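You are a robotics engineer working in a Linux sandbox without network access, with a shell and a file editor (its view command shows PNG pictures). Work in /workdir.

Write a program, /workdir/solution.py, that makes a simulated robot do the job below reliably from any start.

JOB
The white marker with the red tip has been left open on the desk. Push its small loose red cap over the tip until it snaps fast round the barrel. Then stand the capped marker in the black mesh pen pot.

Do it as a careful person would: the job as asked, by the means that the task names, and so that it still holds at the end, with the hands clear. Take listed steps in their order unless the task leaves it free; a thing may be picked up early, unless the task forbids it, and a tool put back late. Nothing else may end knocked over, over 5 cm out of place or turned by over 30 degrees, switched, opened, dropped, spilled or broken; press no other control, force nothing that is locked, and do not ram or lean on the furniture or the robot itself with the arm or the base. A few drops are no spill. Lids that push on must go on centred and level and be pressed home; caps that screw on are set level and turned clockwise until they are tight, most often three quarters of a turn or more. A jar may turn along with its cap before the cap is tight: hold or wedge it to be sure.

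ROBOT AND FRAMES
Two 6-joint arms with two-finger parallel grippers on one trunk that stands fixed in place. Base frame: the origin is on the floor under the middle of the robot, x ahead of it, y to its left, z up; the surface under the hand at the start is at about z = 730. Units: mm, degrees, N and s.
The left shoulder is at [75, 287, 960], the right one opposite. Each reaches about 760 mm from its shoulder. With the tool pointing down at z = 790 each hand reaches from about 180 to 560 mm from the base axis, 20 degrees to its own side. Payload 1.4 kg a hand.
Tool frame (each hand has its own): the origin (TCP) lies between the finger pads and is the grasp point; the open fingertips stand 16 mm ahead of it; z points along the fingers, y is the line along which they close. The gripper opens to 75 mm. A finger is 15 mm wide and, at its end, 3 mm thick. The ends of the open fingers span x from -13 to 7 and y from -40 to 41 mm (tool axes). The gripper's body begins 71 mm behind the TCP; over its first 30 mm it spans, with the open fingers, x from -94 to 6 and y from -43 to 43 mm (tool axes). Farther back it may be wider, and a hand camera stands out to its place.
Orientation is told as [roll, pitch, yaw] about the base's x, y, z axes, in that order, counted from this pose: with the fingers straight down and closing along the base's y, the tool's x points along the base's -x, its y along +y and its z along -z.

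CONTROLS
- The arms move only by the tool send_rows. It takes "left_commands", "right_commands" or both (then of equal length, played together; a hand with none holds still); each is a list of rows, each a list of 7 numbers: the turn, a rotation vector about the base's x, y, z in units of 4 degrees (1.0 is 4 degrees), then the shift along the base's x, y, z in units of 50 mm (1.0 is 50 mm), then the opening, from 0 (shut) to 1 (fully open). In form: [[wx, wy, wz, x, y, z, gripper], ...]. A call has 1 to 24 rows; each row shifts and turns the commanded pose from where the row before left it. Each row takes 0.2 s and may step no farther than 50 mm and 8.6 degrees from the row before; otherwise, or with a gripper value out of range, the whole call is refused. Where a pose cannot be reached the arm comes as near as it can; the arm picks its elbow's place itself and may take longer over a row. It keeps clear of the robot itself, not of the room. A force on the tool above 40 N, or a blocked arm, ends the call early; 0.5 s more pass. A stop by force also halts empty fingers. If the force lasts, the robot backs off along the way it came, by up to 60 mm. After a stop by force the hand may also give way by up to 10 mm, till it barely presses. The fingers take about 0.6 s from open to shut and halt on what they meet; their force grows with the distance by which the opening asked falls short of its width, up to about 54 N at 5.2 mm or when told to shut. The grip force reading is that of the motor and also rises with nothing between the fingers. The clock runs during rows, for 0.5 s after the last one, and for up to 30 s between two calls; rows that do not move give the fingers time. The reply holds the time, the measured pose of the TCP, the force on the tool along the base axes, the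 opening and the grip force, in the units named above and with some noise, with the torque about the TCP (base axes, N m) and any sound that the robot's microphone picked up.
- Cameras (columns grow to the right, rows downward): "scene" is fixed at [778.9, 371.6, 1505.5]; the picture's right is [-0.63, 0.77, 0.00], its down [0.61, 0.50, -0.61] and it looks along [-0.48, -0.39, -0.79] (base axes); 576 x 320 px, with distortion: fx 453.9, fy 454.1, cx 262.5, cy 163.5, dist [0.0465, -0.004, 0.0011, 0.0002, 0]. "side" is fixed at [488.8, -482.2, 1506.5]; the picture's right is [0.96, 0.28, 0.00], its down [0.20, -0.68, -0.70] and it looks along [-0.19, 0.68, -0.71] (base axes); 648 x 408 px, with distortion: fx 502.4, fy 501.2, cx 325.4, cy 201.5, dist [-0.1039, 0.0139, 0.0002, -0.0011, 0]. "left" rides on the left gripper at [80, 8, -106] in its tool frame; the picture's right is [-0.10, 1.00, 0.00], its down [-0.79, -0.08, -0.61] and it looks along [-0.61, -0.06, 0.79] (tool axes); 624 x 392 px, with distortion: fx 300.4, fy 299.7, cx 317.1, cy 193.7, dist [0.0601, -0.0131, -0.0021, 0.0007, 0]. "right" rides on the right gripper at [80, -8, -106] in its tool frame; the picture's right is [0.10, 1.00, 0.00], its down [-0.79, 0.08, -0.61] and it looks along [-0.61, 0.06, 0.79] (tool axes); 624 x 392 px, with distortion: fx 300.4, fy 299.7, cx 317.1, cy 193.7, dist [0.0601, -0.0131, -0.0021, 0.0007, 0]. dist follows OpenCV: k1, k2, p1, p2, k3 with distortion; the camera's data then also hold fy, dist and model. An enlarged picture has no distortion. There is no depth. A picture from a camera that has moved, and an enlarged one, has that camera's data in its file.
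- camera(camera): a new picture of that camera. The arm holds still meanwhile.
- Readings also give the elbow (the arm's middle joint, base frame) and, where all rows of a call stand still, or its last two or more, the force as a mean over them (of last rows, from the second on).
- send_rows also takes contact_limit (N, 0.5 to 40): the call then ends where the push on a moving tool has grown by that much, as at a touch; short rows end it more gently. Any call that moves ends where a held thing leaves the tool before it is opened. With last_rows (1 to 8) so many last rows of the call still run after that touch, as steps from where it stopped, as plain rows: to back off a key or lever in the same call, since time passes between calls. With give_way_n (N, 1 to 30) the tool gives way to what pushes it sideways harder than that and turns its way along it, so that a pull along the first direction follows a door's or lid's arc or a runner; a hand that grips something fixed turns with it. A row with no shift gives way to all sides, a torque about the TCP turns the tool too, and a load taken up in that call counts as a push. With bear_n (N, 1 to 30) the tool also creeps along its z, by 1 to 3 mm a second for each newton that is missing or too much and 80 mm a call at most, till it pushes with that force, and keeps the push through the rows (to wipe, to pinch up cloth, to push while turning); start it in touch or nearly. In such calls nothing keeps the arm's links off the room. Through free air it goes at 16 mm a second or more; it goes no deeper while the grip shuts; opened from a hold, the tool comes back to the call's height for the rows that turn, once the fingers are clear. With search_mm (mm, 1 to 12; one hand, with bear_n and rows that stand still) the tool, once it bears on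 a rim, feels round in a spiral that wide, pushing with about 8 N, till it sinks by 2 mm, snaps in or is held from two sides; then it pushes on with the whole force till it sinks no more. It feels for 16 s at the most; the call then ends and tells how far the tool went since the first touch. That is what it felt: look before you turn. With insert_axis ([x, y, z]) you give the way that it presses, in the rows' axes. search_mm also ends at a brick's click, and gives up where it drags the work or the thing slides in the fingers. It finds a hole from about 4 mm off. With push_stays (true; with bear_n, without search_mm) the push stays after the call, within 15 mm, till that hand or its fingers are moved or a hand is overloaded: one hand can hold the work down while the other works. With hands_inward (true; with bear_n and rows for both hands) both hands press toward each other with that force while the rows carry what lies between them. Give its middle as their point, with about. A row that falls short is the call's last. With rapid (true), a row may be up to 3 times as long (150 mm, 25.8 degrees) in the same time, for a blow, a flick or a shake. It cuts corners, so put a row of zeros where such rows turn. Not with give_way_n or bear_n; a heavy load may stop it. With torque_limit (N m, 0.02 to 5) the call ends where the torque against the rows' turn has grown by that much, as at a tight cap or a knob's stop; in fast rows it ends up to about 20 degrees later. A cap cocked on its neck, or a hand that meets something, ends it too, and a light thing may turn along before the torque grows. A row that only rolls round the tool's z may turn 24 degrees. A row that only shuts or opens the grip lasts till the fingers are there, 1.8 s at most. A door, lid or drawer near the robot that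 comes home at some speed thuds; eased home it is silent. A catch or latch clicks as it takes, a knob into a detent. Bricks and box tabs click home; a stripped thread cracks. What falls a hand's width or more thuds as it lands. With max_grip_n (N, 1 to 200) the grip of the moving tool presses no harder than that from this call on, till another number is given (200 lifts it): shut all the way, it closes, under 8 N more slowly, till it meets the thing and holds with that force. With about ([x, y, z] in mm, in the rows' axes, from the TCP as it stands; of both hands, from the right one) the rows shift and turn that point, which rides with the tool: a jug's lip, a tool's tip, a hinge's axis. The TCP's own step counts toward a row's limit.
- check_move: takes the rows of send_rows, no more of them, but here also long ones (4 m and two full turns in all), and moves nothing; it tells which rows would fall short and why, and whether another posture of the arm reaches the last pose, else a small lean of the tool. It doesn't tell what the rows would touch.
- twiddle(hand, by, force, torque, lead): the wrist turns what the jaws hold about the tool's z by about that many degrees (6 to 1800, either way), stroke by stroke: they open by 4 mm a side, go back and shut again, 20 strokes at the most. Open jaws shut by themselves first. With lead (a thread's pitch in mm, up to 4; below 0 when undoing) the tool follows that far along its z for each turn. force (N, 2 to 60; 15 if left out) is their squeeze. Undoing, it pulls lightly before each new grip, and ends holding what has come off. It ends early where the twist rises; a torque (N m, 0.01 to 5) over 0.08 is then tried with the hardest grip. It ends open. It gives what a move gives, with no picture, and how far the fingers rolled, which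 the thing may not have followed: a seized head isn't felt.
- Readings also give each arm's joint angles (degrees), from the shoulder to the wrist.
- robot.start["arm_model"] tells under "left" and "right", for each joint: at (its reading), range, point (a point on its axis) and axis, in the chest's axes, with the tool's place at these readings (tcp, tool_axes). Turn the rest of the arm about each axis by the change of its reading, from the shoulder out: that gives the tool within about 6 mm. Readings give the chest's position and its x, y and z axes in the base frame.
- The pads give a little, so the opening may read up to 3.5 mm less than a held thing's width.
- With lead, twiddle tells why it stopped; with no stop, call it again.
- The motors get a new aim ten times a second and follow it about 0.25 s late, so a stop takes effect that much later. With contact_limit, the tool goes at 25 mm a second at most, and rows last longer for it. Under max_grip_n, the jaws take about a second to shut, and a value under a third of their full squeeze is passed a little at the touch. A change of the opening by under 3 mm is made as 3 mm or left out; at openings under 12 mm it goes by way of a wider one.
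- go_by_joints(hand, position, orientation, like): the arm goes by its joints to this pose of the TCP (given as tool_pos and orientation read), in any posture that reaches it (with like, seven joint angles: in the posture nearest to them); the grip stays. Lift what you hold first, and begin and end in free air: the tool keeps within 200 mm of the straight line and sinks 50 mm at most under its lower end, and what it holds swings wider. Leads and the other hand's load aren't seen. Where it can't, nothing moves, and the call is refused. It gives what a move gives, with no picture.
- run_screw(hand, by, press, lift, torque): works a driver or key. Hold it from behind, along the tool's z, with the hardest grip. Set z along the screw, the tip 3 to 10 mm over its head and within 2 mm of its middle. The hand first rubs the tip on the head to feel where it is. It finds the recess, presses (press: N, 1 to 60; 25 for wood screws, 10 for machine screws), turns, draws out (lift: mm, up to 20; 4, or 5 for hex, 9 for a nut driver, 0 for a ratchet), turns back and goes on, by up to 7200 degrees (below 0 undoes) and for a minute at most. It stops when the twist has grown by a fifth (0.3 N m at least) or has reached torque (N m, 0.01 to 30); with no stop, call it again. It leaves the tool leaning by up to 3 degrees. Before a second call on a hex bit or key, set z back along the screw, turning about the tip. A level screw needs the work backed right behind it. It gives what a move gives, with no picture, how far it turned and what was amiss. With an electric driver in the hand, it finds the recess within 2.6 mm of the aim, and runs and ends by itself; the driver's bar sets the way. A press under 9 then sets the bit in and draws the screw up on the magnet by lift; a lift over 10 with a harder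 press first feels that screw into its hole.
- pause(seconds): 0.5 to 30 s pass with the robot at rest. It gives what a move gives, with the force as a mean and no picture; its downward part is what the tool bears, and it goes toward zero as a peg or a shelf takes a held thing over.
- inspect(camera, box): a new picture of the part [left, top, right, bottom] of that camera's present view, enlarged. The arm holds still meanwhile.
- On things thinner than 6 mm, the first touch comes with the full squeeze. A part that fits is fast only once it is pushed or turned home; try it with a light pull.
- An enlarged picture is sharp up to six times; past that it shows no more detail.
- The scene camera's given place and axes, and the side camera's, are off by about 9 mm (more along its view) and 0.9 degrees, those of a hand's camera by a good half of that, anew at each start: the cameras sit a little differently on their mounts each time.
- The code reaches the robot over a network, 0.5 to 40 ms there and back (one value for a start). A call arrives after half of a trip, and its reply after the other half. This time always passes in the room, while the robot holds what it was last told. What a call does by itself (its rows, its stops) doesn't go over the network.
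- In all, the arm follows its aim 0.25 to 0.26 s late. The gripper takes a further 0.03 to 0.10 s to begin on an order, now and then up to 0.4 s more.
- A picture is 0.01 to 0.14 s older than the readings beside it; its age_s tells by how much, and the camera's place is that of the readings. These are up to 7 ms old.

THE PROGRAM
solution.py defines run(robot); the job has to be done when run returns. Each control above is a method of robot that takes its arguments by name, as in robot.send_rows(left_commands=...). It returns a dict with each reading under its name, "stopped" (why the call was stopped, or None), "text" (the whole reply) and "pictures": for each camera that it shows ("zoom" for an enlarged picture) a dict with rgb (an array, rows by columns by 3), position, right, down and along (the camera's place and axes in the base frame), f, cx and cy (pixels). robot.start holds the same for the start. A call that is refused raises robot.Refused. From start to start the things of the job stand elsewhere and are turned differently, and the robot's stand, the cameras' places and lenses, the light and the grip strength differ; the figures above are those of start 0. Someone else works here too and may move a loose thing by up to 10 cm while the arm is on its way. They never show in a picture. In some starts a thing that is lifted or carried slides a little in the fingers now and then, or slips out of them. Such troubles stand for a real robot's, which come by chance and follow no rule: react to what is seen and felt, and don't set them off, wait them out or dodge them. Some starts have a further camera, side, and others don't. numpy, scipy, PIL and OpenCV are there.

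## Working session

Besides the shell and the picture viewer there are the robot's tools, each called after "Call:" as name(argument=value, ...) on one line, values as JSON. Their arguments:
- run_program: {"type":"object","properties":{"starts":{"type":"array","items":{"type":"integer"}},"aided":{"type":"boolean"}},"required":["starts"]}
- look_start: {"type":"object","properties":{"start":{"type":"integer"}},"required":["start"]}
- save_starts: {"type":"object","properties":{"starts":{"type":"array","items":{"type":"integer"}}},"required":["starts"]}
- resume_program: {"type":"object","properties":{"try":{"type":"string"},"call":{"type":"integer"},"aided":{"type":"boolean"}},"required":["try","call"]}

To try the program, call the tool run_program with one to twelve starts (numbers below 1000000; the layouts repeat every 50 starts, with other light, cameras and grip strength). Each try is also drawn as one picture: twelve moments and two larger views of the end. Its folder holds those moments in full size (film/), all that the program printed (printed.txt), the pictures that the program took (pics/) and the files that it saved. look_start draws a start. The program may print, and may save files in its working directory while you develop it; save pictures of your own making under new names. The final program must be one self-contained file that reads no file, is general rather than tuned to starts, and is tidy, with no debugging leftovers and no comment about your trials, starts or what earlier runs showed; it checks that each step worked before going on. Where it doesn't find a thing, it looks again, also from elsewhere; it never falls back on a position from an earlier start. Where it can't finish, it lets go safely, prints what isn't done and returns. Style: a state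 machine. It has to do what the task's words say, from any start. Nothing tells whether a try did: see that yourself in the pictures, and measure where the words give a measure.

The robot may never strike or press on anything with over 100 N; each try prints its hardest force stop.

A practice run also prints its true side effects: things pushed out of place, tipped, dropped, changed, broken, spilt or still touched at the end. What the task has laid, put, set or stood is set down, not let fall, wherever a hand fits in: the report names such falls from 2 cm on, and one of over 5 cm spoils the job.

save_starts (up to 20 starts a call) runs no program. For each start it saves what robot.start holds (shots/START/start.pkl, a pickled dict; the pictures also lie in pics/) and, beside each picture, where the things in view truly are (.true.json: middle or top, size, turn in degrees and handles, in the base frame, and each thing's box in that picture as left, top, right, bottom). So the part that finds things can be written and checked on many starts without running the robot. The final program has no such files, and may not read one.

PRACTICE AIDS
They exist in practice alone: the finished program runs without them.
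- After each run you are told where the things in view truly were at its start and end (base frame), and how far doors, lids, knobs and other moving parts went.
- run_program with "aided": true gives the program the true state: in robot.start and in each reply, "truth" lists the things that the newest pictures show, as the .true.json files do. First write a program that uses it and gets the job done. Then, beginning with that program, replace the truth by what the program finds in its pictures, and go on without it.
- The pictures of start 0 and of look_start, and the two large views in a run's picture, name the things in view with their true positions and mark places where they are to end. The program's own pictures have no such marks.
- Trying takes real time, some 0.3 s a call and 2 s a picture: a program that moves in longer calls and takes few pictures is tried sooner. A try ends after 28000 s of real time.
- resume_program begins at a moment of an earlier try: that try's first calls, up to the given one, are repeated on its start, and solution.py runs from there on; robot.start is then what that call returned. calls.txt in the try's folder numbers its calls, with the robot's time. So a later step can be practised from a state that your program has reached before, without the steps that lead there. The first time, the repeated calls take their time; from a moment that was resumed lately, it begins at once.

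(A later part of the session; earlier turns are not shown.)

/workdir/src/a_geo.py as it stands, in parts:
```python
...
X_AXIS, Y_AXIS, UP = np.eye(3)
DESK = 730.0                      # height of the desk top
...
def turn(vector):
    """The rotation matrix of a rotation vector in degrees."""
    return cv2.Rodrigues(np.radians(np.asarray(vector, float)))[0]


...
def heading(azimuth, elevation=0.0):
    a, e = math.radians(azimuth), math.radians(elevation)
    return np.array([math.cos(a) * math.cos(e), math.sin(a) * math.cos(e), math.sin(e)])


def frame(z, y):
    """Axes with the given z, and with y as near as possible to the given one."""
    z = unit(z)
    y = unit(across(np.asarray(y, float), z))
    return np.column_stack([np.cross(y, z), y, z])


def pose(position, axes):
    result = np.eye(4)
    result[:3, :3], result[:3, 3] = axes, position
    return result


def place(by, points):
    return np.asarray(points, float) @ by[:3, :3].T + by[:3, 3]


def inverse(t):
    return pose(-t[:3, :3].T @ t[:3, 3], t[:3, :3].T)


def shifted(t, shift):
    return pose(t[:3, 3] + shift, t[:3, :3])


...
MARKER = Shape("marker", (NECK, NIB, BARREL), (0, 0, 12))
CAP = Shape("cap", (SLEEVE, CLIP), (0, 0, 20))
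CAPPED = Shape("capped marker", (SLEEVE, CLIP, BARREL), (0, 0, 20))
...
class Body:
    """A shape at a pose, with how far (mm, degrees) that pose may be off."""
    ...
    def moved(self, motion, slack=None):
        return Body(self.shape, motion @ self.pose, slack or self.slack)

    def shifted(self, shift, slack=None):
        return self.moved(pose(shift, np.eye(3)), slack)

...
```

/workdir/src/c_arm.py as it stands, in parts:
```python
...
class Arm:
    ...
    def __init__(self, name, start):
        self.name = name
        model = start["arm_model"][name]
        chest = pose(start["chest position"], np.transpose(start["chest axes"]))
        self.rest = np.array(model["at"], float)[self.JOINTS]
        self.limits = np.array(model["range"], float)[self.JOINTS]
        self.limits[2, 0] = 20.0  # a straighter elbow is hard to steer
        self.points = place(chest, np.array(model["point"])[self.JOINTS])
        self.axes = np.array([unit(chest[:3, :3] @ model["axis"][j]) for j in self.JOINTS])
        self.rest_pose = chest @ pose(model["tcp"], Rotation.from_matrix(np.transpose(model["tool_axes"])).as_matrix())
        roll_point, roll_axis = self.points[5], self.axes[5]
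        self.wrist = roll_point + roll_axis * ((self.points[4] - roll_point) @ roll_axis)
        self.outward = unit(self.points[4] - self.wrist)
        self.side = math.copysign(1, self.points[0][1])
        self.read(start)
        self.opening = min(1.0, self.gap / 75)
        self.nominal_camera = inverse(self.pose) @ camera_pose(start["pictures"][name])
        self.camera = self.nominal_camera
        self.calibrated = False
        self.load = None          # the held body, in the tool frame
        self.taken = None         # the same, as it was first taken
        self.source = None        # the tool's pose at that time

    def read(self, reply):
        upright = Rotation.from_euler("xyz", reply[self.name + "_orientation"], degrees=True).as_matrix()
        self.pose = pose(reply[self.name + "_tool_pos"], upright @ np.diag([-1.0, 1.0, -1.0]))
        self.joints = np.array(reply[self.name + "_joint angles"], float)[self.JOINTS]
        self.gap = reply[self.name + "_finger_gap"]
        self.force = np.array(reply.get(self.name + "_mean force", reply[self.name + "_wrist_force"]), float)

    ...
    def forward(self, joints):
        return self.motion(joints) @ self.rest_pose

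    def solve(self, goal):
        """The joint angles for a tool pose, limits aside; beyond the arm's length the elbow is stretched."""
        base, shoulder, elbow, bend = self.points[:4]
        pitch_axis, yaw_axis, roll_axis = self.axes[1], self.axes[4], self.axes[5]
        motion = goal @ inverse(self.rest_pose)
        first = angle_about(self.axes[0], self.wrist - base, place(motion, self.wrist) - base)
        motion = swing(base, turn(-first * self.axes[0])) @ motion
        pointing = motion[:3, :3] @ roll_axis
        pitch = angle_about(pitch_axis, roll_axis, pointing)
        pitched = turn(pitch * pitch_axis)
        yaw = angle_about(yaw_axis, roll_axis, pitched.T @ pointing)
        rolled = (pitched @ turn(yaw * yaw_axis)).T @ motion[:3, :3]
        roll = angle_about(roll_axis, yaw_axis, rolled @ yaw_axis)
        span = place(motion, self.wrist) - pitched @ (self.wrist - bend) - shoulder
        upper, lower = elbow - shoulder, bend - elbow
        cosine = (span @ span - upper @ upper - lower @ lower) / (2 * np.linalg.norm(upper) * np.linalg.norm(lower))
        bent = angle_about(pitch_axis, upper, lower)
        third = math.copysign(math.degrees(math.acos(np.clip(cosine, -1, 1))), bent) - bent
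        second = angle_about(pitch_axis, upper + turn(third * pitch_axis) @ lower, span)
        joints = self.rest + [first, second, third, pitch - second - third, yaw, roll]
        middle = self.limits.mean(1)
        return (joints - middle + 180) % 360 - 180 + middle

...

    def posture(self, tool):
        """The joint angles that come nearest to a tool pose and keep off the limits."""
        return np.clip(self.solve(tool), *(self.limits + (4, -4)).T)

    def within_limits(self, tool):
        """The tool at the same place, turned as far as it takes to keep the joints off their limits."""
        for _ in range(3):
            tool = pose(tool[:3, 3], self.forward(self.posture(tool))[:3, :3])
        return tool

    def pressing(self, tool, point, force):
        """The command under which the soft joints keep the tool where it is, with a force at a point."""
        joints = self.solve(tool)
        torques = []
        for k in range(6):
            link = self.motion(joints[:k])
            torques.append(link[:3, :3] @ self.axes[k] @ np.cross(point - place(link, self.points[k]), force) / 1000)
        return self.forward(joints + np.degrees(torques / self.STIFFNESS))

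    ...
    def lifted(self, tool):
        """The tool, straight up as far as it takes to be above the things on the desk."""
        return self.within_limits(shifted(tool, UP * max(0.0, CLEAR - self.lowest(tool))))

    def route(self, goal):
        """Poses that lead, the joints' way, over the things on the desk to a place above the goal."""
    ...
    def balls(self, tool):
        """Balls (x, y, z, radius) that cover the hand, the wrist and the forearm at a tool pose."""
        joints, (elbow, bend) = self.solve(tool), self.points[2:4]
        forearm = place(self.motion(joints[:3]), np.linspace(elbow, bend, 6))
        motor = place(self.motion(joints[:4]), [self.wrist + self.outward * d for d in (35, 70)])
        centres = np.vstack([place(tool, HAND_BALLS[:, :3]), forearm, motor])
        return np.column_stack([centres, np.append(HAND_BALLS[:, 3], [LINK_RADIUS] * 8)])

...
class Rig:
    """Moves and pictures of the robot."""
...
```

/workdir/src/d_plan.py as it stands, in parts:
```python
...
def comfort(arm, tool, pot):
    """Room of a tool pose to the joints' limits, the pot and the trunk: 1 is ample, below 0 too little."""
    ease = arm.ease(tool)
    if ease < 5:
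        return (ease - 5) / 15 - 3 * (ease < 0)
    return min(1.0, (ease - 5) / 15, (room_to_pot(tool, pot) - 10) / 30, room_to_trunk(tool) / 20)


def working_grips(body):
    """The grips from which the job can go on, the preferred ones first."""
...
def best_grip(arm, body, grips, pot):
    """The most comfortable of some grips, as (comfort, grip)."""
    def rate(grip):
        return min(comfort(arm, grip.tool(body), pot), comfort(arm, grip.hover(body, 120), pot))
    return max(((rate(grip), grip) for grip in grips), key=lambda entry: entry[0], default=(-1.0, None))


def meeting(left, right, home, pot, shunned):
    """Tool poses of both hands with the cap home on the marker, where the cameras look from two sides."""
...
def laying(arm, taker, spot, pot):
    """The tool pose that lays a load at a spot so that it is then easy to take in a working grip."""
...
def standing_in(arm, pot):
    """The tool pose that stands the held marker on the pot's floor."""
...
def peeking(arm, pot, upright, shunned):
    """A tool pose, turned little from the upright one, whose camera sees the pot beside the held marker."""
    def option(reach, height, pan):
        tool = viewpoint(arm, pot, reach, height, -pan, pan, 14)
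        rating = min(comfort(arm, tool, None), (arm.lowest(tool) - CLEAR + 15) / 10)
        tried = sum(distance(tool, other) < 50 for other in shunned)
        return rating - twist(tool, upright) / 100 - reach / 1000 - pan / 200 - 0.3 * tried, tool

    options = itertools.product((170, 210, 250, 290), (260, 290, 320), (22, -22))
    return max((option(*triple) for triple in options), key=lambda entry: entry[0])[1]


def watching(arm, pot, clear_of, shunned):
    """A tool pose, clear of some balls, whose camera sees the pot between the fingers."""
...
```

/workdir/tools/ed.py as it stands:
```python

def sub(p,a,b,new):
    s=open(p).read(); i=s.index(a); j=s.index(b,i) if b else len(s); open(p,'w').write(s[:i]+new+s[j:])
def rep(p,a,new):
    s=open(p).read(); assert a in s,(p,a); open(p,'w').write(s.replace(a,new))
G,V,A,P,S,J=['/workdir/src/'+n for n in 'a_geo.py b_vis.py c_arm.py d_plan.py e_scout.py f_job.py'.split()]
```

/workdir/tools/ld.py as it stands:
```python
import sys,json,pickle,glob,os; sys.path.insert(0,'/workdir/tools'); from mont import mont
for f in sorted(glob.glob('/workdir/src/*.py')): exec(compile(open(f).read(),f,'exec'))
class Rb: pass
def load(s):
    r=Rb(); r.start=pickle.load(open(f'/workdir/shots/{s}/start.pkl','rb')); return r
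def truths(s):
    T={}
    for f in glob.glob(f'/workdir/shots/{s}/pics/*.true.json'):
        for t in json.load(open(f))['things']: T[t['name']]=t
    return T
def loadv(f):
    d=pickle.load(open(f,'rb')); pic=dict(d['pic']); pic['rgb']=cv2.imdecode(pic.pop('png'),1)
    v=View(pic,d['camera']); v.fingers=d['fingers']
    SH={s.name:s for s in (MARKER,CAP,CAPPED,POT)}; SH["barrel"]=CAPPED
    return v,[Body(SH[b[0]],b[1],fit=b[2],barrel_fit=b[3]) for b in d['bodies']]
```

Call:
run_program(starts=[24,25,26,27], aided=true)

```text
start 24: the program ran to its end; ended at 275 s after 252 calls; force stops 0; side effects: work marker/cap is still touched; picture: runs/026_start24/film.png
truly, at the start (base frame, mm): marker middle [416.0, -21.0, 739.0], turned -90.0 degrees; pen pot middle [722.0, 90.0, 779.0], turned 50.0 degrees; marker cap middle [500.0, -182.0, 750.0], turned -90.0 degrees; ink pad lid middle [410.0, 240.0, 742.0], turned to -0.0 degrees (shut 0.0, open 170.0); ink pad middle [414.0, 240.0, 735.0], turned -90.0 degrees; headphones middle [450.0, -420.0, 767.0], turned -70.0 degrees; dial middle [600.0, -120.0, 778.0], turned to 0.0 degrees (shut 0.0, open 355.0); kitchen timer middle [600.0, -120.0, 747.0], turned -90.0 degrees
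truly, at the end (base frame, mm): marker middle [500.0, 50.0, 872.0], turned 46.0 degrees; pen pot middle [722.0, 90.0, 779.0], turned 50.0 degrees; marker cap middle [535.0, 43.0, 909.0], turned -153.0 degrees; dial middle [600.0, -120.0, 778.0], turned to 0.0 degrees (shut 0.0, open 355.0); kitchen timer middle [600.0, -120.0, 747.0], turned -90.0 degrees; ink pad lid middle [410.0, 240.0, 742.0], turned to -0.0 degrees (shut 0.0, open 170.0); ink pad middle [414.0, 240.0, 735.0], turned -90.0 degrees; stapler arm middle [811.0, -60.0, 771.0], turned to -0.0 degrees (shut 0.0, open 9.0); rubber stamp middle [800.0, 180.0, 769.0], turned 0.0 degrees; pencil middle [630.0, -300.0, 734.0], turned -80.0 degrees; stapler middle [810.0, -60.0, 746.0], turned -10.0 degrees; headphones middle [450.0, -420.0, 767.0], turned -70.0 degrees; eraser middle [610.0, -380.0, 736.0], turned -65.0 degrees; hole punch lever middle [830.0, -241.0, 788.0], turned to -0.0 degrees (shut 0.0, open 16.0)
truly, parts that move: ink pad lid turns from 0 (shut) to 170 (open) degrees: -0 at the start, -0 to -0 on the way, -0 at the end; dial turns from 0 (shut) to 355 (open) degrees: 0 at the start, 0 to 0 on the way, 0 at the end; hole punch lever turns from 0 (shut) to 16 (open) degrees: -0 at the start, -0 to -0 on the way, -0 at the end; stapler arm turns from 0 (shut) to 9 (open) degrees: -0 at the start, -0 to -0 on the way, -0 at the end
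A hand could not be cleared: something holds the left hand up
A hand could not be cleared: something holds the left hand up
Not done: the marker does not stand in the pot (something holds the left hand up).

start 25: the program ran to its end; ended at 292 s after 250 calls; force stops 0; side effects: none; picture: runs/026_start25/film.png
truly, at the start (base frame, mm): marker middle [366.0, -21.0, 739.0], turned -90.0 degrees; pen pot middle [471.0, 130.0, 779.0], turned -140.0 degrees; ink pad lid middle [360.0, 240.0, 742.0], turned to -0.0 degrees (shut 0.0, open 170.0); ink pad middle [364.0, 240.0, 735.0], turned -90.0 degrees; marker cap middle [450.0, -182.0, 750.0], turned -90.0 degrees; dial middle [550.0, -120.0, 778.0], turned to 0.0 degrees (shut 0.0, open 355.0); kitchen timer middle [550.0, -120.0, 747.0], turned -90.0 degrees; headphones middle [400.0, -420.0, 767.0], turned -70.0 degrees
truly, at the end (base frame, mm): marker middle [470.0, 124.0, 797.0], turned 13.0 degrees; pen pot middle [471.0, 130.0, 779.0], turned -139.0 degrees; marker cap middle [470.0, 122.0, 849.0], turned -92.0 degrees; ink pad lid middle [360.0, 240.0, 742.0], turned to -0.0 degrees (shut 0.0, open 170.0); ink pad middle [364.0, 240.0, 735.0], turned -90.0 degrees; dial middle [559.0, -120.0, 778.0], turned to 0.3 degrees (shut 0.0, open 355.0); headphones middle [400.0, -420.0, 767.0], turned -70.0 degrees; kitchen timer middle [559.0, -120.0, 747.0], turned -90.0 degrees; pencil middle [580.0, -300.0, 734.0], turned -80.0 degrees; eraser middle [560.0, -380.0, 736.0], turned -65.0 degrees; desk bell middle [340.0, 460.0, 761.0], turned -90.0 degrees
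truly, parts that move: ink pad lid turns from 0 (shut) to 170 (open) degrees: -0 at the start, -0 to -0 on the way, -0 at the end; dial turns from 0 (shut) to 355 (open) degrees: 0 at the start, 0 to 1.4 on the way, 0.3 at the end; hole punch lever turns from 0 (shut) to 16 (open) degrees: -0 at the start, -0 to -0 on the way, -0 at the end; stapler arm turns from 0 (shut) to 9 (open) degrees: -0 at the start, -0 to -0 on the way, -0 at the end
Done: the capped marker stands in the pot.

start 26: the program ran to its end; ended at 262 s after 224 calls; force stops 0; side effects: none; picture: runs/026_start26/film.png
truly, at the start (base frame, mm): marker middle [417.0, 29.0, 739.0], turned -90.0 degrees; pen pot middle [522.0, 143.0, 779.0], turned 130.0 degrees; marker cap middle [500.0, -132.0, 750.0], turned -90.0 degrees; ink pad lid middle [410.0, 290.0, 742.0], turned to -0.0 degrees (shut 0.0, open 170.0); ink pad middle [414.0, 290.0, 735.0], turned -90.0 degrees; headphones middle [450.0, -370.0, 767.0], turned -70.0 degrees; dial middle [600.0, -70.0, 778.0], turned to 0.0 degrees (shut 0.0, open 355.0); kitchen timer middle [600.0, -70.0, 747.0], turned -90.0 degrees; pencil middle [630.0, -250.0, 734.0], turned -80.0 degrees
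truly, at the end (base frame, mm): marker middle [527.0, 145.0, 797.0], turned 32.0 degrees; pen pot middle [522.0, 143.0, 779.0], turned 130.0 degrees; marker cap middle [528.0, 144.0, 849.0], turned -75.0 degrees; headphones middle [450.0, -370.0, 767.0], turned -70.0 degrees; ink pad lid middle [410.0, 290.0, 742.0], turned to -0.0 degrees (shut 0.0, open 170.0); dial middle [600.0, -70.0, 778.0], turned to 0.0 degrees (shut 0.0, open 355.0); ink pad middle [414.0, 290.0, 735.0], turned -90.0 degrees; kitchen timer middle [600.0, -70.0, 747.0], turned -90.0 degrees; pencil middle [630.0, -250.0, 734.0], turned -80.0 degrees; eraser middle [610.0, -330.0, 736.0], turned -65.0 degrees
truly, parts that move: ink pad lid turns from 0 (shut) to 170 (open) degrees: -0 at the start, -0 to -0 on the way, -0 at the end; dial turns from 0 (shut) to 355 (open) degrees: 0 at the start, 0 to 0 on the way, 0 at the end; hole punch lever turns from 0 (shut) to 16 (open) degrees: -0 at the start, -0 to -0 on the way, -0 at the end; stapler arm turns from 0 (shut) to 9 (open) degrees: -0 at the start, -0 to -0 on the way, -0 at the end
Done: the capped marker stands in the pot.

start 27: the program ran to its end; ended at 161 s after 135 calls; force stops 0; side effects: none; picture: runs/026_start27/film.png
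truly, at the start (base frame, mm): marker middle [317.0, 79.0, 739.0], turned -90.0 degrees; pen pot middle [551.0, 131.0, 779.0], turned -95.0 degrees; marker cap middle [400.0, -82.0, 750.0], turned -90.0 degrees; ink pad lid middle [310.0, 340.0, 742.0], turned to -0.0 degrees (shut 0.0, open 170.0); ink pad middle [314.0, 340.0, 735.0], turned -90.0 degrees; dial middle [500.0, -20.0, 778.0], turned to 0.0 degrees (shut 0.0, open 355.0); kitchen timer middle [500.0, -20.0, 747.0], turned -90.0 degrees; headphones middle [350.0, -320.0, 767.0], turned -70.0 degrees; pencil middle [530.0, -200.0, 734.0], turned -80.0 degrees; eraser middle [510.0, -280.0, 736.0], turned -65.0 degrees
truly, at the end (base frame, mm): marker middle [563.0, 122.0, 796.0], turned 67.0 degrees; pen pot middle [551.0, 131.0, 779.0], turned -95.0 degrees; dial middle [500.0, -20.0, 778.0], turned to 0.0 degrees (shut 0.0, open 355.0); kitchen timer middle [500.0, -20.0, 747.0], turned -90.0 degrees; marker cap middle [582.0, 119.0, 844.0], turned -76.0 degrees; pencil middle [530.0, -200.0, 734.0], turned -80.0 degrees; eraser middle [510.0, -280.0, 736.0], turned -65.0 degrees; hole punch lever middle [730.0, -141.0, 788.0], turned to -0.0 degrees (shut 0.0, open 16.0); stapler arm middle [711.0, 40.0, 771.0], turned to -0.0 degrees (shut 0.0, open 9.0); ink pad lid middle [310.0, 340.0, 742.0], turned to -0.0 degrees (shut 0.0, open 170.0); ink pad middle [314.0, 340.0, 735.0], turned -90.0 degrees; headphones middle [350.0, -320.0, 767.0], turned -70.0 degrees; hole punch middle [740.0, -140.0, 749.0], turned -85.0 degrees; stapler middle [710.0, 40.0, 746.0], turned -10.0 degrees; calculator middle [620.0, -350.0, 740.0], turned -98.0 degrees; rubber stamp middle [700.0, 280.0, 769.0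], turned 0.0 degrees
truly, parts that move: ink pad lid turns from 0 (shut) to 170 (open) degrees: -0 at the start, -0 to -0 on the way, -0 at the end; dial turns from 0 (shut) to 355 (open) degrees: 0 at the start, 0 to 0 on the way, 0 at the end; hole punch lever turns from 0 (shut) to 16 (open) degrees: -0 at the start, -0 to -0 on the way, -0 at the end; stapler arm turns from 0 (shut) to 9 (open) degrees: -0 at the start, -0 to -0 on the way, -0 at the end
Done: the capped marker stands in the pot.
```

```bash
cd /workdir && python3 tools/rep.py 4 | cut -c1-220 | awk '!s[$0]++' | head -60; grep -n "hollow" runs/026*/log.txt | cut -c1-80
```

```text
026_start24 | Not done: the marker does not stand in the pot (something holds the left hand up). | sight [0.89, 0.91] joint [0.9, 0.93, 0.96, 0.85, 0.92, 0.86, 0.93] snap 13.0 pot 0.8 0.82 0.92  over | 
     slide_on FAULT right
     slide_on SETBACK the cap slipped out of the fingers
     slide_on SETBACK the cap caught on the tip
     carry_to_pot TEXT ["left hand out of reach, approached as far as the arm can: row 2 (row 2: the arm can't take that pose from this posture; short by 5.0 mm and 4.0 degrees)"]
     carry_to_pot TEXT ["left hand out of reach, approached as far as the arm can: row 2 (row 2: the arm can't take that pose from this posture; short by 4.0 mm and 5.0 degrees)"]
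     carry_to_pot SETBACK the left arm fell short of its aim
     recover TEXT ["left hand out of reach, approached as far as the arm can: row 1 (row 1: the arm can't take that pose from this posture; short by 3.0 mm and 2.0 degrees)"]
     recover TEXT ["left hand out of reach, approached as far as the arm can: row 2 (row 2: the arm can't take that pose from this posture; short by 3.0 mm and 5.0 degrees)"]
     recover SETBACK the left arm fell short of its aim
     recover TEXT ["left hand out of reach, approached as far as the arm can: row 1 (row 1: the arm can't take that pose from this posture; short by 6.0 mm and 3.0 degrees)"]
     recover TEXT ["left hand out of reach, approached as far as the arm can: row 1 (row 1: the arm can't take that pose from this posture; short by 5.0 mm and 3.0 degrees)"]
     recover TEXT ["left hand out of reach, approached as far as the arm can: row 2 (row 2: the arm can't take that pose from this posture; short by 7.0 mm and 4.0 degrees)"]
     recover TEXT ["left hand out of reach, approached as far as the arm can: row 2 (row 2: the arm can't take that pose from this posture; short by 5.0 mm and 5.0 degrees)"]
     recover MISSES [16.7, 24.4] [28.4 66.2 16.3 74.6 96.1 15. ] [ 1.9 -1.6 -0.2]
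     recover MISSES [16.7, 24.4, 30.1] [28.4 64.7 20.4 73.  96.1 15. ] [ 5.5 -3.   0.3]
     recover MISSES [16.7, 24.4, 30.1, 30.4] [28.4 64.7 20.5 73.  96.1 15. ] [ 4.1 -2.4  0. ]
     recover SETBACK something holds the left hand up
     recover TEXT ["left hand out of reach, approached as far as the arm can: row 1 (row 1: the arm can't take that pose from this posture; short by 4.0 mm and 2.0 degrees)"]
     recover TEXT ["left hand out of reach, approached as far as the arm can: row 1 (row 1: the arm can't take that pose from this posture; short by 3.0 mm and 3.0 degrees)"]
     recover MISSES [19.5, 19.4] [28.4 64.7 18.7 73.9 96.2 15. ] [-1.6  1.5 -1.8]
     recover MISSES [20.3, 20.3] [28.4 64.7 18.7 73.9 96.2 15. ] [-2.5  1.7 -0.1]
     recover TEXT ["left hand out of reach, approached as far as the arm can: row 1 (row 1: the arm can't take that pose from this posture; short by 4.0 mm and 3.0 degrees)"]
     recover TEXT ["left hand out of reach, approached as far as the arm can: row 2 (row 2: the arm can't take that pose from this posture; short by 7.0 mm and 6.0 degrees)"]
     recover MISSES [20.2, 22.2] [28.4 65.  18.4 74.3 96.1 15. ] [ 3.2 -2.  -0.4]
     recover MISSES [21.6, 21.6] [28.4 65.  18.4 74.3 96.1 15. ] [ 2.4 -1.6 -0.5]
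     give_up TEXT ["left hand out of reach, approached as far as the arm can: row 1 (row 1: the arm can't take that pose from this posture; short by 3.0 mm and 3.0 degrees)"]
     give_up MISSES [21.7, 21.7] [28.4 65.  18.4 74.3 96.1 15. ] [ 1.9 -1.2  0.5]
     give_up TEXT ["left hand out of reach, approached as far as the arm can: row 2 (row 2: the arm can't take that pose from this posture; short by 7.0 mm and 6.0 degrees)"]
     give_up MISSES [20.1, 20.1] [28.4 65.  18.5 74.3 96.1 15. ] [ 2.  -1.   0.8]
026_start25 | Done | sight [0.88, 0.9] joint [0.92, 0.95, 0.97, 0.74, 0.75, 0.67] snap 10.0 pot 0.75 0.9 0.88 0.81 [[-2, -7, 135], [-3, -4, 19]] over 0.79/-2 | left 1.0 [  3.  -6. 117.] 5
026_start26 | Done | sight [0.82, 0.96] joint [0.86, 0.8, 0.93, 0.82, 0.82] snap 10.0 pot 0.79 0.9 0.88 0.82 [[-9, 5, 132], [2, 2, 131], [4, 2, 19]] over 0.8/10 0.79/2 | left 0.91 [ 11.   3. 115.] 4
     line_up held cap 1.0 0.0 moved [7.  0.1 7.6] 10.3 in tool [12.1  0.9 39.3] [-0.12 -0.03 -0.99]
     line_up SETBACK the cap slid in the fingers
026_start27 | Done | sight [0.75, 0.85] joint [0.92, 0.9] snap 10.0 pot 0.79 0.92 0.87 0.84 [[0, -13, 125], [0, -13, 19]] over 0.96/0 | left 0.91 [ 36. -10. 111.] 19
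runs/026_start24/log.txt:6:hollow 0.79 -0.02
runs/026_start24/log.txt:55:hollow -0.08 0.01
runs/026_start24/log.txt:57:hollow 0.69 0.45
runs/026_start25/log.txt:6:hollow 0.69 -0.01
runs/026_start25/log.txt:49:hollow -0.21 0.64
runs/026_start25/log.txt:51:hollow 0.7 -0.01
runs/026_start25/log.txt:64:hollow 0.48 -0.0
runs/026_start26/log.txt:6:hollow 0.68 -0.01
runs/026_start27/log.txt:6:hollow 0.78 0.0
```

```bash
cd /workdir && grep -v "^  single" runs/026_start24/log.txt | cut -c1-190 | sed -n '48,140p'; grep -h "^standing" runs/02*/log.txt | cut -c1-60 | sort -u | awk '{print $2,$3,$4,$5,$6,$7}' | tr '\n' ';'
```

```text
recognise cap [ 443. -191.  744.] ['0.34/0.00', '0.25/0.00', '0.23/0.00', '0.13/0.00'] [0.81 0.59 0.01]
recognise cap [ 600. -347.  744.] ['0.44/0.00', '0.30/0.00', '0.10/0.00', '0.39/0.00'] [-0.43  0.9  -0.  ]
recognise cap [ 600. -326.  744.] ['0.44/0.00', '0.39/0.00', '0.12/0.00'] [0.91 0.42 0.04]
recognise cap [318.  13. 744.] ['0.81/0.00', '0.60/0.00', '0.98/0.00', '0.21/0.00'] [ 0.94 -0.34 -0.04]
hollow -0.08 0.01
recognise cap [296.   1. 744.] ['0.52/0.00', '0.99/0.00', '0.99/0.00', '0.15/0.00'] [-0.94  0.34  0.05]
hollow 0.69 0.45
grip 0.04 (array([-0.94,  0.34,  0.05]), -30)
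sight cap 0.98 0.0 moved [10.2 -2.   2.7] 3.0 in tool [-52.8  -1.7 126.5] [-0.86 -0.02 -0.51]
sight cap 0.99 0.0 moved [-0.1 -5.4  0.8] 0.4 in tool [-11.4  -8.   77.5] [-0.86  0.   -0.5 ]
sight cap 0.99 0.0 moved [-1.4 -4.5  0. ] 0.2 in tool [10.6 -4.8 39.1] [-0.86  0.01 -0.5 ]
sight cap 0.97 0.0 moved [ 0.2 -0.5  0.4] 0.2 in tool [17.7 -1.5 28.7] [-0.87  0.   -0.5 ]
gap 17.5 51.3 miss [-1.5  0.8  0.9] 0.5 F [-3.92 -1.37  3.3 ]
held cap 0.89 0.0 moved [-0.1 -0.  -0.7] 0.2 in tool [19.4  0.  23.8] [-0.87 -0.   -0.5 ]
== choose 113.8
== line_up 113.8
meeting 0.96 [477.  -2. 880.] (array([-0.43, -0.75,  0.5 ]), array([23., 52., 57., 64., 70., 87.]), array([ 47.,  26., 132., -43., 138.,  84.]), 38)
held marker 0.97 0.42 moved [ 0.2  0.2 -0.4] 0.1 in tool [13.4  0.2  6.5] [ 0.98  0.   -0.18]
held cap 0.9 0.0 moved [-0.2  0.   0.2] 0.5 in tool [19.1  0.  24.1] [-0.86  0.   -0.51]
sight marker 0.92 0.42 moved [-14.8  13.8  18.3] 6.5 in tool [58.2 20.6 96.5] [-0.87 -0.11 -0.48]
bring 42 [ 0.1  0.3 41.8] [-2.7 -2.2  1.5] [1.3 0.8 1. ]
joint [-8.6  1.9 36.8] 1.3 [0.85]
bring 36 [ 0.3  0.4 35.1] [ 0.4  2.9 -1.8] [-0.5  0.1  0.6]
joint [-0.3  0.2 34.3] 0.4 [0.77, 0.21, 0.92]
== slide_on 133.0
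bring 31 [ 0.3 -0.2 31.6] [-1.4 -1.1  4.4] [1.9 0.1 0.6]
bring 25 [ 0.1  0.4 24.5] [ 0.8 -1.9 -3. ] [-0.4  1.1 -0.2]
bring 18 [ 2.2  1.2 21.9] [-2.7 -2.7  2.5] [0.  0.6 1.4]
bring 10 [ 2.5 -0.4 20.8] [-3.4 -4.4  4. ] [1.8 1.6 1.9]
SETBACK the cap caught on the tip
== recover 139.3
== choose 143.4
== line_up 143.4
meeting 0.79 [477.  -2. 880.] (array([-0.97,  0.  ,  0.26]), array([21., 58., 49., 58., 54., 35.]), array([ 31.,  24., 137., -46.,  61., -97.]), 46)
held marker 0.96 0.38 moved [ 0.4 -0.  -0.6] 0.2 in tool [13.4  0.1  6.6] [ 0.98  0.01 -0.18]
held cap 0.97 0.0 moved [-0.1 -0.   0.2] 0.1 in tool [19.3 -0.1 24. ] [-0.87  0.01 -0.5 ]
sight marker 0.89 0.51 moved [-17.7   1.1  31.6] 8.9 in tool [ 34.  -31.1  98.6] [-0.81  0.14 -0.56]
bring 42 [ 0.6  1.3 42. ] [-1.8 -1.9  2.6] [ 0.2 -0.2  1.8]
joint [ 8.2  2.8 43.1] 2.7 [0.86]
bring 36 [ 0.4 -0.3 35.5] [-3.  -2.3  0.6] [0.7 0.2 1.4]
joint [-0.7  0.7 36.1] 0.3 [0.93]
== slide_on 169.3
bring 31 [ 1.7  2.4 29.9] [ 0.5 -0.2  2.2] [ 2.7 -0.7  0.5]
bring 25 [ 0.8 -0.3 24.9] [-1.4 -1.7  3. ] [ 0.  -0.8  1.9]
bring 18 [ 0.2 -1.  18.1] [-3.1 -1.3  1.4] [ 1.4 -0.2  1.3]
bring 10 [ 0.6 -2.4 10.3] [-3.4 -2.2  1.5] [-0.1  0.4  1. ]
bring 0 [ 0.6 -2.6  0.7] [-4.  -1.2  0.6] [0.4 0.2 0.6]
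== press_home 177.7
ramp 7.0 [ 3.  -3.6 -6. ] moved [[-1.5, -1.6, 3.9], [0.7, -2.1, -2.9]] [1.0, 0.6] F [-4.0, 8.9] 
ramp 10.0 [ 3.4 -3.9 -7.3] moved [[-1.7, -2.1, 4.7], [0.8, -2.9, -3.4]] [1.2, 0.8] F [-13.3, 11.1] 
TEXT ['heard: snap']
ramp 13.0 [ 4.4 -5.2 -9.7] moved [[-3.0, -3.3, 5.9], [0.3, -5.1, -4.8]] [1.7, 1.0] F [-15.2, 14.7] snap
ramp 0.0 [-0.3 -2.3 -0.1] moved [[-3.0, -2.3, -0.0], [-3.5, -1.3, -1.2]] [0.6, 0.9] F [4.3, 0.4] snap
ramp -3.0 [-0.2 -2.7  2.9] moved [[-4.7, -2.1, -1.6], [-4.9, -1.7, 0.0]] [0.7, 1.3] F [2.1, -0.8] snap
ramp 0.0 [ 0.2 -2.9 -0.1] moved [[-3.3, -2.0, 0.2], [-3.3, -1.9, -1.1]] [0.6, 1.1] F [-2.6, 1.0] snap
== let_go_cap 187.0
== choose 189.7
== turn_round 189.7
held capped marker 0.96 0.12 moved [-0.4 -0.1  1.5] 0.9 in tool [13.  -0.   7.8] [ 0.99  0.01 -0.17]
laying 1.0
laid [0.6 0.6 1.9] [1.  0.  3.6]
== choose 207.0
== take_capped 207.0
grip 1.0 (array([-0.42, -0.91, -0.  ]), -20)
sight capped marker 0.91 0.81 moved [-13.2   4.2  -2.6] 2.4 in tool [-21.7  13.8 145.2] [-0.95  0.06 -0.32]
sight capped marker 0.93 0.59 moved [ 2.  -1.8 -7.2] 1.1 in tool [-0.1 -0.6 84.5] [-0.94  0.   -0.35]
sight capped marker 0.93 0.22 moved [ 0.8 -4.5  3.1] 1.7 in tool [20.1 -3.8 35.2] [-0.93 -0.01 -0.38]
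sight capped marker 0.93 0.39 moved [ 0.4 -0.  -0.4] 0.9 in tool [20.6 -1.5 24.4] [-0.93  0.   -0.36]
gap 17.5 51.3 miss [-0.5  2.7  2.7] 0.8 F [0.86 1.67 3.62]
== choose 230.4
== carry_to_pot 230.4
held capped marker 1.0 0.48 moved [ 1.4 -0.  -1.7] 1.1 in tool [23.3 -0.3 18. ] [-0.94  0.01 -0.33]
pot right 0.59 [745. 122. 766.] 0.82 [735. 113. 773.] [-0.06 -0.1   0.99]
pot left 0.89 [730.  88. 748.] 0.92 [724.  97. 724.] [ 0.01 -0.03  1.  ]
TEXT ["left hand out of reach, approached as far as the arm can: row 2 (row 2: the arm can't take that pose from this posture; short by 5.0 mm and 4.0 degrees)"]
TEXT ["left hand out of reach, approached as far as the arm can: row 2 (row 2: the arm can't take that pose from this posture; short by 4.0 mm and 5.0 degrees)"]
SETBACK the left arm fell short of its aim
== recover 246.6
TEXT ["left hand out of reach, approached as far as the arm can: row 1 (row 1: the arm can't take that pose from this posture; short by 3.0 mm and 2.0 degrees)"]
TEXT ["left hand out of reach, approached as far as the arm can: row 2 (row 2: the arm can't take that pose from this posture; short by 3.0 mm and 5.0 degrees)"]
SETBACK the left arm fell short of its aim
== recover 249.4
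TEXT ["left hand out of reach, approached as far as the arm can: row 1 (row 1: the arm can't take that pose from this posture; short by 6.0 mm and 3.0 degrees)"]
SETBACK the left arm fell short of its aim
== recover 250.8
TEXT ["left hand out of reach, approached as far as the arm can: row 1 (row 1: the arm can't take that pose from this posture; short by 5.0 mm and 3.0 degrees)"]
SETBACK the left arm fell short of its aim
== recover 252.3
TEXT ["left hand out of reach, approached as far as the arm can: row 1 (row 1: the arm can't take that pose from this posture; short by 5.0 mm and 3.0 degrees)"]
SETBACK the left arm fell short of its aim
== recover 253.8
TEXT ["left hand out of reach, approached as far as the arm can: row 1 (row 1: the arm can't take that pose from this posture; short by 5.0 mm and 3.0 degrees)"]
SETBACK the left arm fell short of its aim
[ 5. 17. 154. -63. 90.;[ 7. 28. 142. -66. 90.;[ 13. 40. 121. -62. 90.;[ 14. 31. 129. -51. 90.;[ 16. 63. 67. -20. 90.;[ 17. 67. 57. -15. 90.;[ 18. 28. 139. -57. 90.;[ 18. 29. 136. -55. 90.;[ 19. 38. 134. -63. 154.;[ 20. 39. 130. -69. 90.;[ 23. 23. 147. -63. 90.;[ 23. 56. 103. -66. 90.;[ 26. 23. 147. -63. 90.;[ 26. 52. 105. -65. 90.;[ 28. 56. 100. -63. 90.;[ 33. 35. 131. -57. 151.;[ 36. 35. 137. -64. 152.;
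```

```bash
cd /workdir && grep -v "^  single\|^bring\|^ramp" runs/026_start25/log.txt | cut -c1-190 | sed -n '30,75p'; echo; grep -v "^  single\|^bring\|^ramp" runs/026_start26/log.txt | cut -c1-190 | sed -n '8,75p' | grep -v "^sight"; grep -A8 FAULT runs/026_start27/log.txt | cut -c1-150
```

```text
held marker 0.93 0.54 moved [ 0.   0.2 -0.1] 0.2 in tool [14.6  0.1  7.2] [ 0.98 -0.01 -0.18]
held cap 1.0 0.0 moved [ 0.   0.  -0.1] 0.2 in tool [ 8.6 -0.  27.1] [-0.34 -0.   -0.94]
sight marker 0.99 0.65 moved [-0.  -2.2 -1.7] 3.5 in tool [30.3 -1.7 96.8] [-0.33 -0.06 -0.94]
joint [-4.7  0.3 46.2] 1.0 [0.92]
joint [ 1.2 -1.7 36. ] 0.6 [0.95]
joint [-0.2  0.3 35.8] 0.3 [0.97]
== slide_on 78.3
FAULT right
SETBACK the cap slipped out of the fingers
== recover 80.8
== choose 86.5
== take_cap 86.5
recognise cap [ 486. -132.  744.] ['0.96/0.00', '0.94/0.00', '0.37/0.00', '0.12/0.00'] [-0.88  0.48  0.01]
hollow -0.21 0.64
recognise cap [ 479. -128.  744.] ['0.97/0.00', '0.67/0.00', '0.97/0.00', '0.05/0.00'] [-0.86  0.5  -0.03]
hollow 0.7 -0.01
grip -0.18 (array([ 0.86, -0.5 ,  0.03]), -35)
sight cap 1.0 0.0 moved [-0.5 -1.3 -1.4] 1.2 in tool [ -2.5  -3.9 149.5] [ 0.97 -0.   -0.26]
sight cap 0.99 0.0 moved [0.  0.7 0.7] 0.1 in tool [-2.7 -2.8 77.4] [ 0.97 -0.01 -0.26]
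sight cap 0.9 0.0 moved [-0.4  1.5  0.7] 0.8 in tool [-14.4   2.2  33.3] [ 0.96  0.01 -0.27]
sight cap 0.95 0.0 moved [-0.2  0.6 -0.3] 0.4 in tool [-18.9  -0.4  22. ] [ 0.97 -0.01 -0.25]
gap 18.8 57.7 miss [ 0.5 -2.1 -0.8] 0.2 F [0.54 0.09 1.78]
held cap 0.83 0.0 moved [ 0.   0.9 -0.5] 0.4 in tool [-19.7   0.8  15.7] [ 0.96  0.   -0.27]
laying 1.0
laid [-1.7 -1.1 -0.3] [-4.3 -2.   5.1]
== choose 129.6
== take_cap 129.6
recognise cap [ 432. -183.  744.] ['0.98/0.00', '0.45/0.00', '0.98/0.00', '0.98/0.00'] [-0.26  0.96 -0.04]
hollow 0.48 -0.0
grip 1.0 (array([ 0.26, -0.96,  0.04]), -30)
sight cap 0.94 0.0 moved [-1.   0.1  3.5] 0.9 in tool [-42.1   0.3 128.5] [-0.86  0.03 -0.5 ]
sight cap 0.99 0.0 moved [-0.9  1.7  0.6] 0.3 in tool [-10.9   2.9  76.6] [-0.86 -0.   -0.51]
sight cap 0.98 0.0 moved [-0.2 -0.8  0.7] 0.5 in tool [12.6  0.2 38.3] [-0.87 -0.01 -0.5 ]
sight cap 0.95 0.0 moved [ 0.3  0.2 -0.1] 0.2 in tool [18.7 -1.  27.7] [-0.87 -0.   -0.5 ]
gap 18.4 57.8 miss [-0.1 -1.   0.3] 0.4 F [-3.27 -2.74  2.  ]
held cap 0.87 0.0 moved [-0.2 -0.6 -0.1] 0.4 in tool [21.8 -0.8 23.2] [-0.86  0.01 -0.5 ]
== choose 159.6
== line_up 159.6
meeting 0.97 [419. -40. 855.] (array([-0.93,  0.25,  0.26]), array([27., 58., 60., 51., 46., 28.]), array([ 42.,  13., 146., -31.,  85., -97.]), 46)
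held marker 0.95 0.21 moved [-0.   0.1  0. ] 0.4 in tool [14.7  0.1  7.1] [ 0.98  0.   -0.19]
held cap 0.79 0.0 moved [-0.1  0.   0.1] 0.2 in tool [21.7 -0.8 23.3] [-0.87  0.01 -0.5 ]
sight marker 0.88 0.0 moved [ 0.8 -5.7  1.2] 2.3 in tool [ 60.5  -1.4 112. ] [-0.86  0.02 -0.52]
joint [ 7.7  1.4 42.5] 0.6 [0.73, 0.01, 0.74, 0.0, 0.74, 0.01, 0.72, 0.05, 0.7]
joint [-0.3  2.9 36.2] 0.4 [0.73, 0.73, 0.73, 0.01, 0.75, 0.01, 0.03, 0.0, 0.01]
joint [ 0.1 -0.5 36.3] 0.4 [0.67, 0.67, 0.67, 0.01, 0.65, 0.01, 0.01, 0.0, 0.01]
== slide_on 186.7

== choose 0.0
== take_cap 0.0
grip 1.0 (array([-0.01, -1.  ,  0.  ]), 20)
gap 17.1 57.3 miss [0.3 1.7 1. ] 0.4 F [-2.49 -1.12  0.16]
held cap 0.79 0.0 moved [ 0.1 -0.2  0.1] 0.2 in tool [ 9.7  0.  29.6] [-0.35 -0.01 -0.94]
== choose 30.0
== take_marker 30.0
grip 1.0 (array([-1.  , -0.02, -0.  ]), 10)
gap 17.1 57.0 miss [ 1.2  0.5 -0.5] 0.1 F [ 2.97 -2.65  0.17]
held marker 0.95 0.33 moved [ 0.1  0.2 -1.2] 0.2 in tool [14.2  0.1  5.8] [ 0.98  0.   -0.17]
== choose 45.9
== line_up 45.9
meeting 0.88 [461.  13. 880.] (array([-0.22, -0.84,  0.5 ]), array([22., 48., 65., 65., 70., 98.]), array([ 24.,  25., 125., -30.,  65.,  61.]), 34)
held marker 0.93 0.42 moved [-0.   0.1  0. ] 0.2 in tool [14.2  0.2  5.8] [ 0.98  0.   -0.18]
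held cap 1.0 0.0 moved [-0.9  0.4  2.3] 1.5 in tool [ 8.4  0.2 32. ] [-0.32  0.   -0.95]
joint [-0.1  0.2 44. ] 1.4 [0.86]
joint [ 0.2  0.1 35. ] 0.3 [0.8]
== slide_on 67.4
FAULT right
SETBACK the cap caught on the tip
== recover 79.7
== choose 84.5
== line_up 84.5
meeting 0.9 [471. -42. 900.] (array([-0.68, -0.18,  0.71]), array([22., 64., 47., 59., 40., 65.]), array([ 40.,  12., 124.,  -8., 121.,  54.]), 32)
held marker 0.96 0.29 moved [ 0.   0.  -0.1] 0.3 in tool [14.3  0.2  5.6] [ 0.98  0.01 -0.19]
held cap 1.0 0.0 moved [7.  0.1 7.6] 10.3 in tool [12.1  0.9 39.3] [-0.12 -0.03 -0.99]
laid [-0.4 -0.4  0.4] [0.1 0.8 4.5]
SETBACK the cap slid in the fingers
== recover 117.4
== choose 118.1
== take_cap 118.1
grip 1.0 (array([-0.35, -0.94,  0.  ]), 20)
gap 17.0 56.9 miss [1.1 0.2 1.6] 0.2 F [0.19 0.28 1.  ]
held cap 0.99 0.0 moved [ 4.6  0.3 -0.9] 2.1 in tool [15.6  0.1 28.4] [-0.37  0.01 -0.93]
== choose 134.1
== line_up 134.1
meeting 0.4 [471. -42. 900.] (array([-0.68, -0.18,  0.71]), array([22., 64., 47., 58., 40., 65.]), array([ 41.,  12., 126., -13., 127.,  56.]), 33)
held marker 0.96 0.25 moved [ 0.  0. -0.] 0.1 in tool [14.3  0.2  5.6] [ 0.98  0.01 -0.19]
held cap 1.0 0.0 moved [ 0.1 -0.  -0. ] 0.1 in tool [15.8  0.1 28.4] [-0.37  0.01 -0.93]
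joint [-1.4 -0.6 44.9] 1.0 [0.93]
joint [ 1.8  1.2 35.4] 0.4 [0.79, 0.82]
joint [ 0.7 -0.9 35.3] 0.1 [0.82]
== slide_on 156.7
== press_home 166.0
TEXT ['heard: snap']
== let_go_cap 174.0
== choose 176.7
== turn_round 176.7
held capped marker 0.97 0.17 moved [-0.3 -0.2  1.7] 2.7 in tool [13.9  0.2  6.2] [ 0.99  0.   -0.14]
laying 1.0
laid [-0.9  0.5  2.7] [-2.8  3.2  5.5]
== choose 194.3
FAULT right
bring 31 [-0.3 -1.2 30.8] [-1.7 -2.   0.8] [-1.5  0.8  0.4]
bring 25 [ 0.2  0.3 24.1] [-2.3 -3.5  1.6] [-1.4 -0.3  0.5]
bring 18 [ 0.4 -0.3 18.3] [-1.3 -2.2  2.7] [-0.8 -0.3  1.1]
bring 10 [-0.2 -0.1 11. ] [-2.6 -3.1  2.5] [-0.7 -0.8  1. ]
bring 0 [0.4 0.7 3.8] [-3.4 -4.9  2.7] [-1.7 -0.2  1.1]
== press_home 68.7
ramp 7.0 [-0.   0.7  1. ] moved [[-0.7, -0.8, 1.3], [-1.2, -0.5, -1.5]] [0.3, 0.4] F [-7.8, 11.7] 
TEXT ['heard: snap']
```

View /workdir/runs/026_start25/film.png

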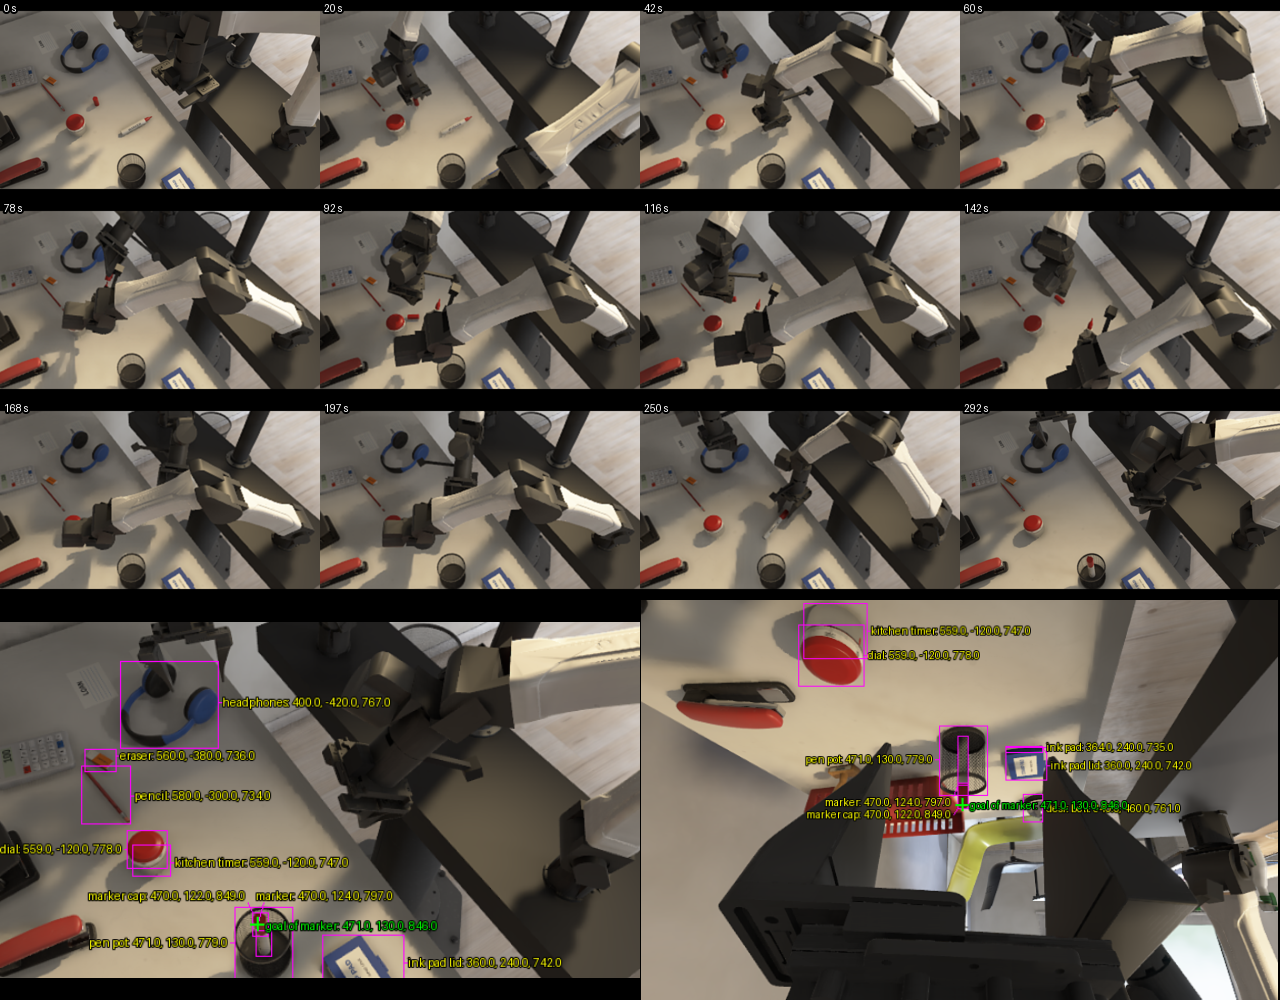

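```bash
cd /workdir && cat > /tmp/e1.py <<'EOF'
exec(open('/workdir/tools/ed.py').read())
rep(A,'self.limits[2, 0] = 20.0  # a straighter','self.limits[2, 0] = 34.0  # a straighter')
rep(A,'''    def solve(self, goal):
        """The joint angles for a tool pose, limits aside; beyond the arm's length the elbow is stretched."""
''','''    def solve(self, goal, straightest=0.0):
        """The joint angles for a tool pose, limits aside; a pose too far off is come as near as the elbow may."""
''')
rep(A,'''        third = math.copysign(math.degrees(math.acos(np.clip(cosine, -1, 1))), bent) - bent
''','''        third = math.copysign(math.degrees(math.acos(np.clip(cosine, -1, 1))), bent) - bent
        third = max(third, straightest - self.rest[2])
''')
sub(A,'    def posture(','    def pressing(','''    def posture(self, tool):
        """The joint angles that come nearest to a tool pose and keep off the limits."""
        low, high = (self.limits + (4, -4)).T
        return np.clip(self.solve(tool, low[2]), low, high)

    def within_limits(self, tool):
        """The tool turned, and if need be drawn in, as far as it takes to keep the joints off their limits."""
        for _ in range(3):
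            tool = pose(tool[:3, 3], self.forward(self.posture(tool))[:3, :3])
        return self.forward(self.posture(tool))

''')
rep(P,'(170, 210, 250, 290), (260, 290, 320)','(170, 210, 250, 290, 340), (260, 290, 320)')
EOF
python3 /tmp/e1.py; cat > tools/t23.py <<'EOF'
exec(open('/workdir/tools/ld.py').read())
import time
note=lambda *a:None
rig=Rig(load(0)); L,R=rig.left,rig.right
seen=set()
for s in range(50):
    T=truths(s); m=np.array(T['marker']['centre']); c=np.array(T['marker cap']['centre']); pot=np.array(T['pen pot']['centre']); pot[2]=DESK
    ax=heading(180); mk=Body(MARKER,pose(m+ax*30.8,frame(ax,UP)))
    cp=Body(CAP,pose(c-UP*20,turn(UP*-90)))
    L.load=R.load=None
    r1,g1=best_grip(L,mk,working_grips(mk),pot); r2,g2=best_grip(R,cp,working_grips(cp),pot)
    L.load=mk.moved(inverse(g1.tool(mk))); R.load=cp.moved(inverse(g2.tool(cp)))
    key=tuple(m[:2].round(-1)); mt=''
    if key not in seen:
        seen.add(key); a,b=meeting(L,R,m[:2],pot,[]); mt=(L.solve(a).round(),R.solve(b).round())
    L.load=Body(CAPPED,L.load.pose); tl=laying(L,L,m,pot); laid=L.load.moved(tl); lc=comfort(L,tl,pot)
    L.load=None; r3,g3=best_grip(L,laid,working_grips(laid),pot); L.load=laid.moved(inverse(g3.tool(laid)))
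    st=standing_in(L,pot); pk=peeking(L,pot,st,[]); L.pose=L.lifted(g3.tool(laid))
    sw=np.vstack([L.balls(p) for p in (*L.route(pk),shifted(st,UP*115),st)]); R.load=None; w=watching(R,pot,sw,[])
    row=[r1,r2,lc,r3,comfort(L,st,None),comfort(L,shifted(st,UP*125),None),comfort(L,pk,None),comfort(R,w,None)]
    if min(row)<0.7 or mt: print(s,m[:2],pot[:2],np.round(row,1),g1.lean,g3.lean,round(np.linalg.norm(place(pk,L.camera[:3,3])-pot-UP*48)),mt)
EOF
python3 tools/t23.py
```

```text
0 [317.  29.] [565. 198.] [1. 1. 1. 1. 1. 1. 1. 1.] 0 -10 328 (array([23., 43., 81., 69., 59., 91.]), array([ 32.,  10., 143., -29.,  73.,  81.]))
1 [316. -21.] [478. 136.] [1. 1. 1. 1. 1. 1. 1. 1.] 0 -20 378 (array([29., 46., 74., 69., 58., 98.]), array([ 23.,   6., 148., -27.,  66.,  76.]))
2 [417.  29.] [630.  76.] [1. 1. 1. 1. 1. 1. 1. 1.] 0 0 359 (array([19., 49., 68., 61., 60., 95.]), array([ 23.,  26., 123., -28.,  65.,  64.]))
3 [416. -21.] [553.   8.] [1.  1.  0.9 0.9 1.  1.  1.  1. ] 20 -20 378 (array([31., 45., 69., 52., 81., 98.]), array([ 21.,  21., 138., -49.,  70.,  45.]))
4 [367.  29.] [621. 153.] [1.  1.  1.  1.  0.9 1.  1.  1. ] 0 0 359 (array([21., 38., 87., 51., 60., 97.]), array([ 27.,  19., 135., -33.,  68.,  66.]))
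6 [366. -21.] [626.  30.] [1. 1. 1. 1. 1. 1. 1. 1.] 0 0 359 (array([ 32.,  49.,  69.,  69.,  57., 101.]), array([ 17.,   4., 150., -25.,  62.,  72.]))
9 [317.  79.] [645. 193.] [1. 1. 1. 1. 1. 1. 1. 1.] 0 -20 378 (array([ 10.,  26., 136., -22.,  35.,  80.]), array([ 63.,  21., 142., -56., 131.,  37.]))
17 [366.  29.] [467. 107.] [1.  1.  1.  0.3 1.  1.  1.  1. ] 30 -20 378 
21 [366.  79.] [476. 270.] [1. 1. 1. 1. 1. 1. 1. 1.] 0 -20 378 (array([15., 35., 91., 54., 60., 90.]), array([ 34.,  23., 129., -32.,  74.,  70.]))
```

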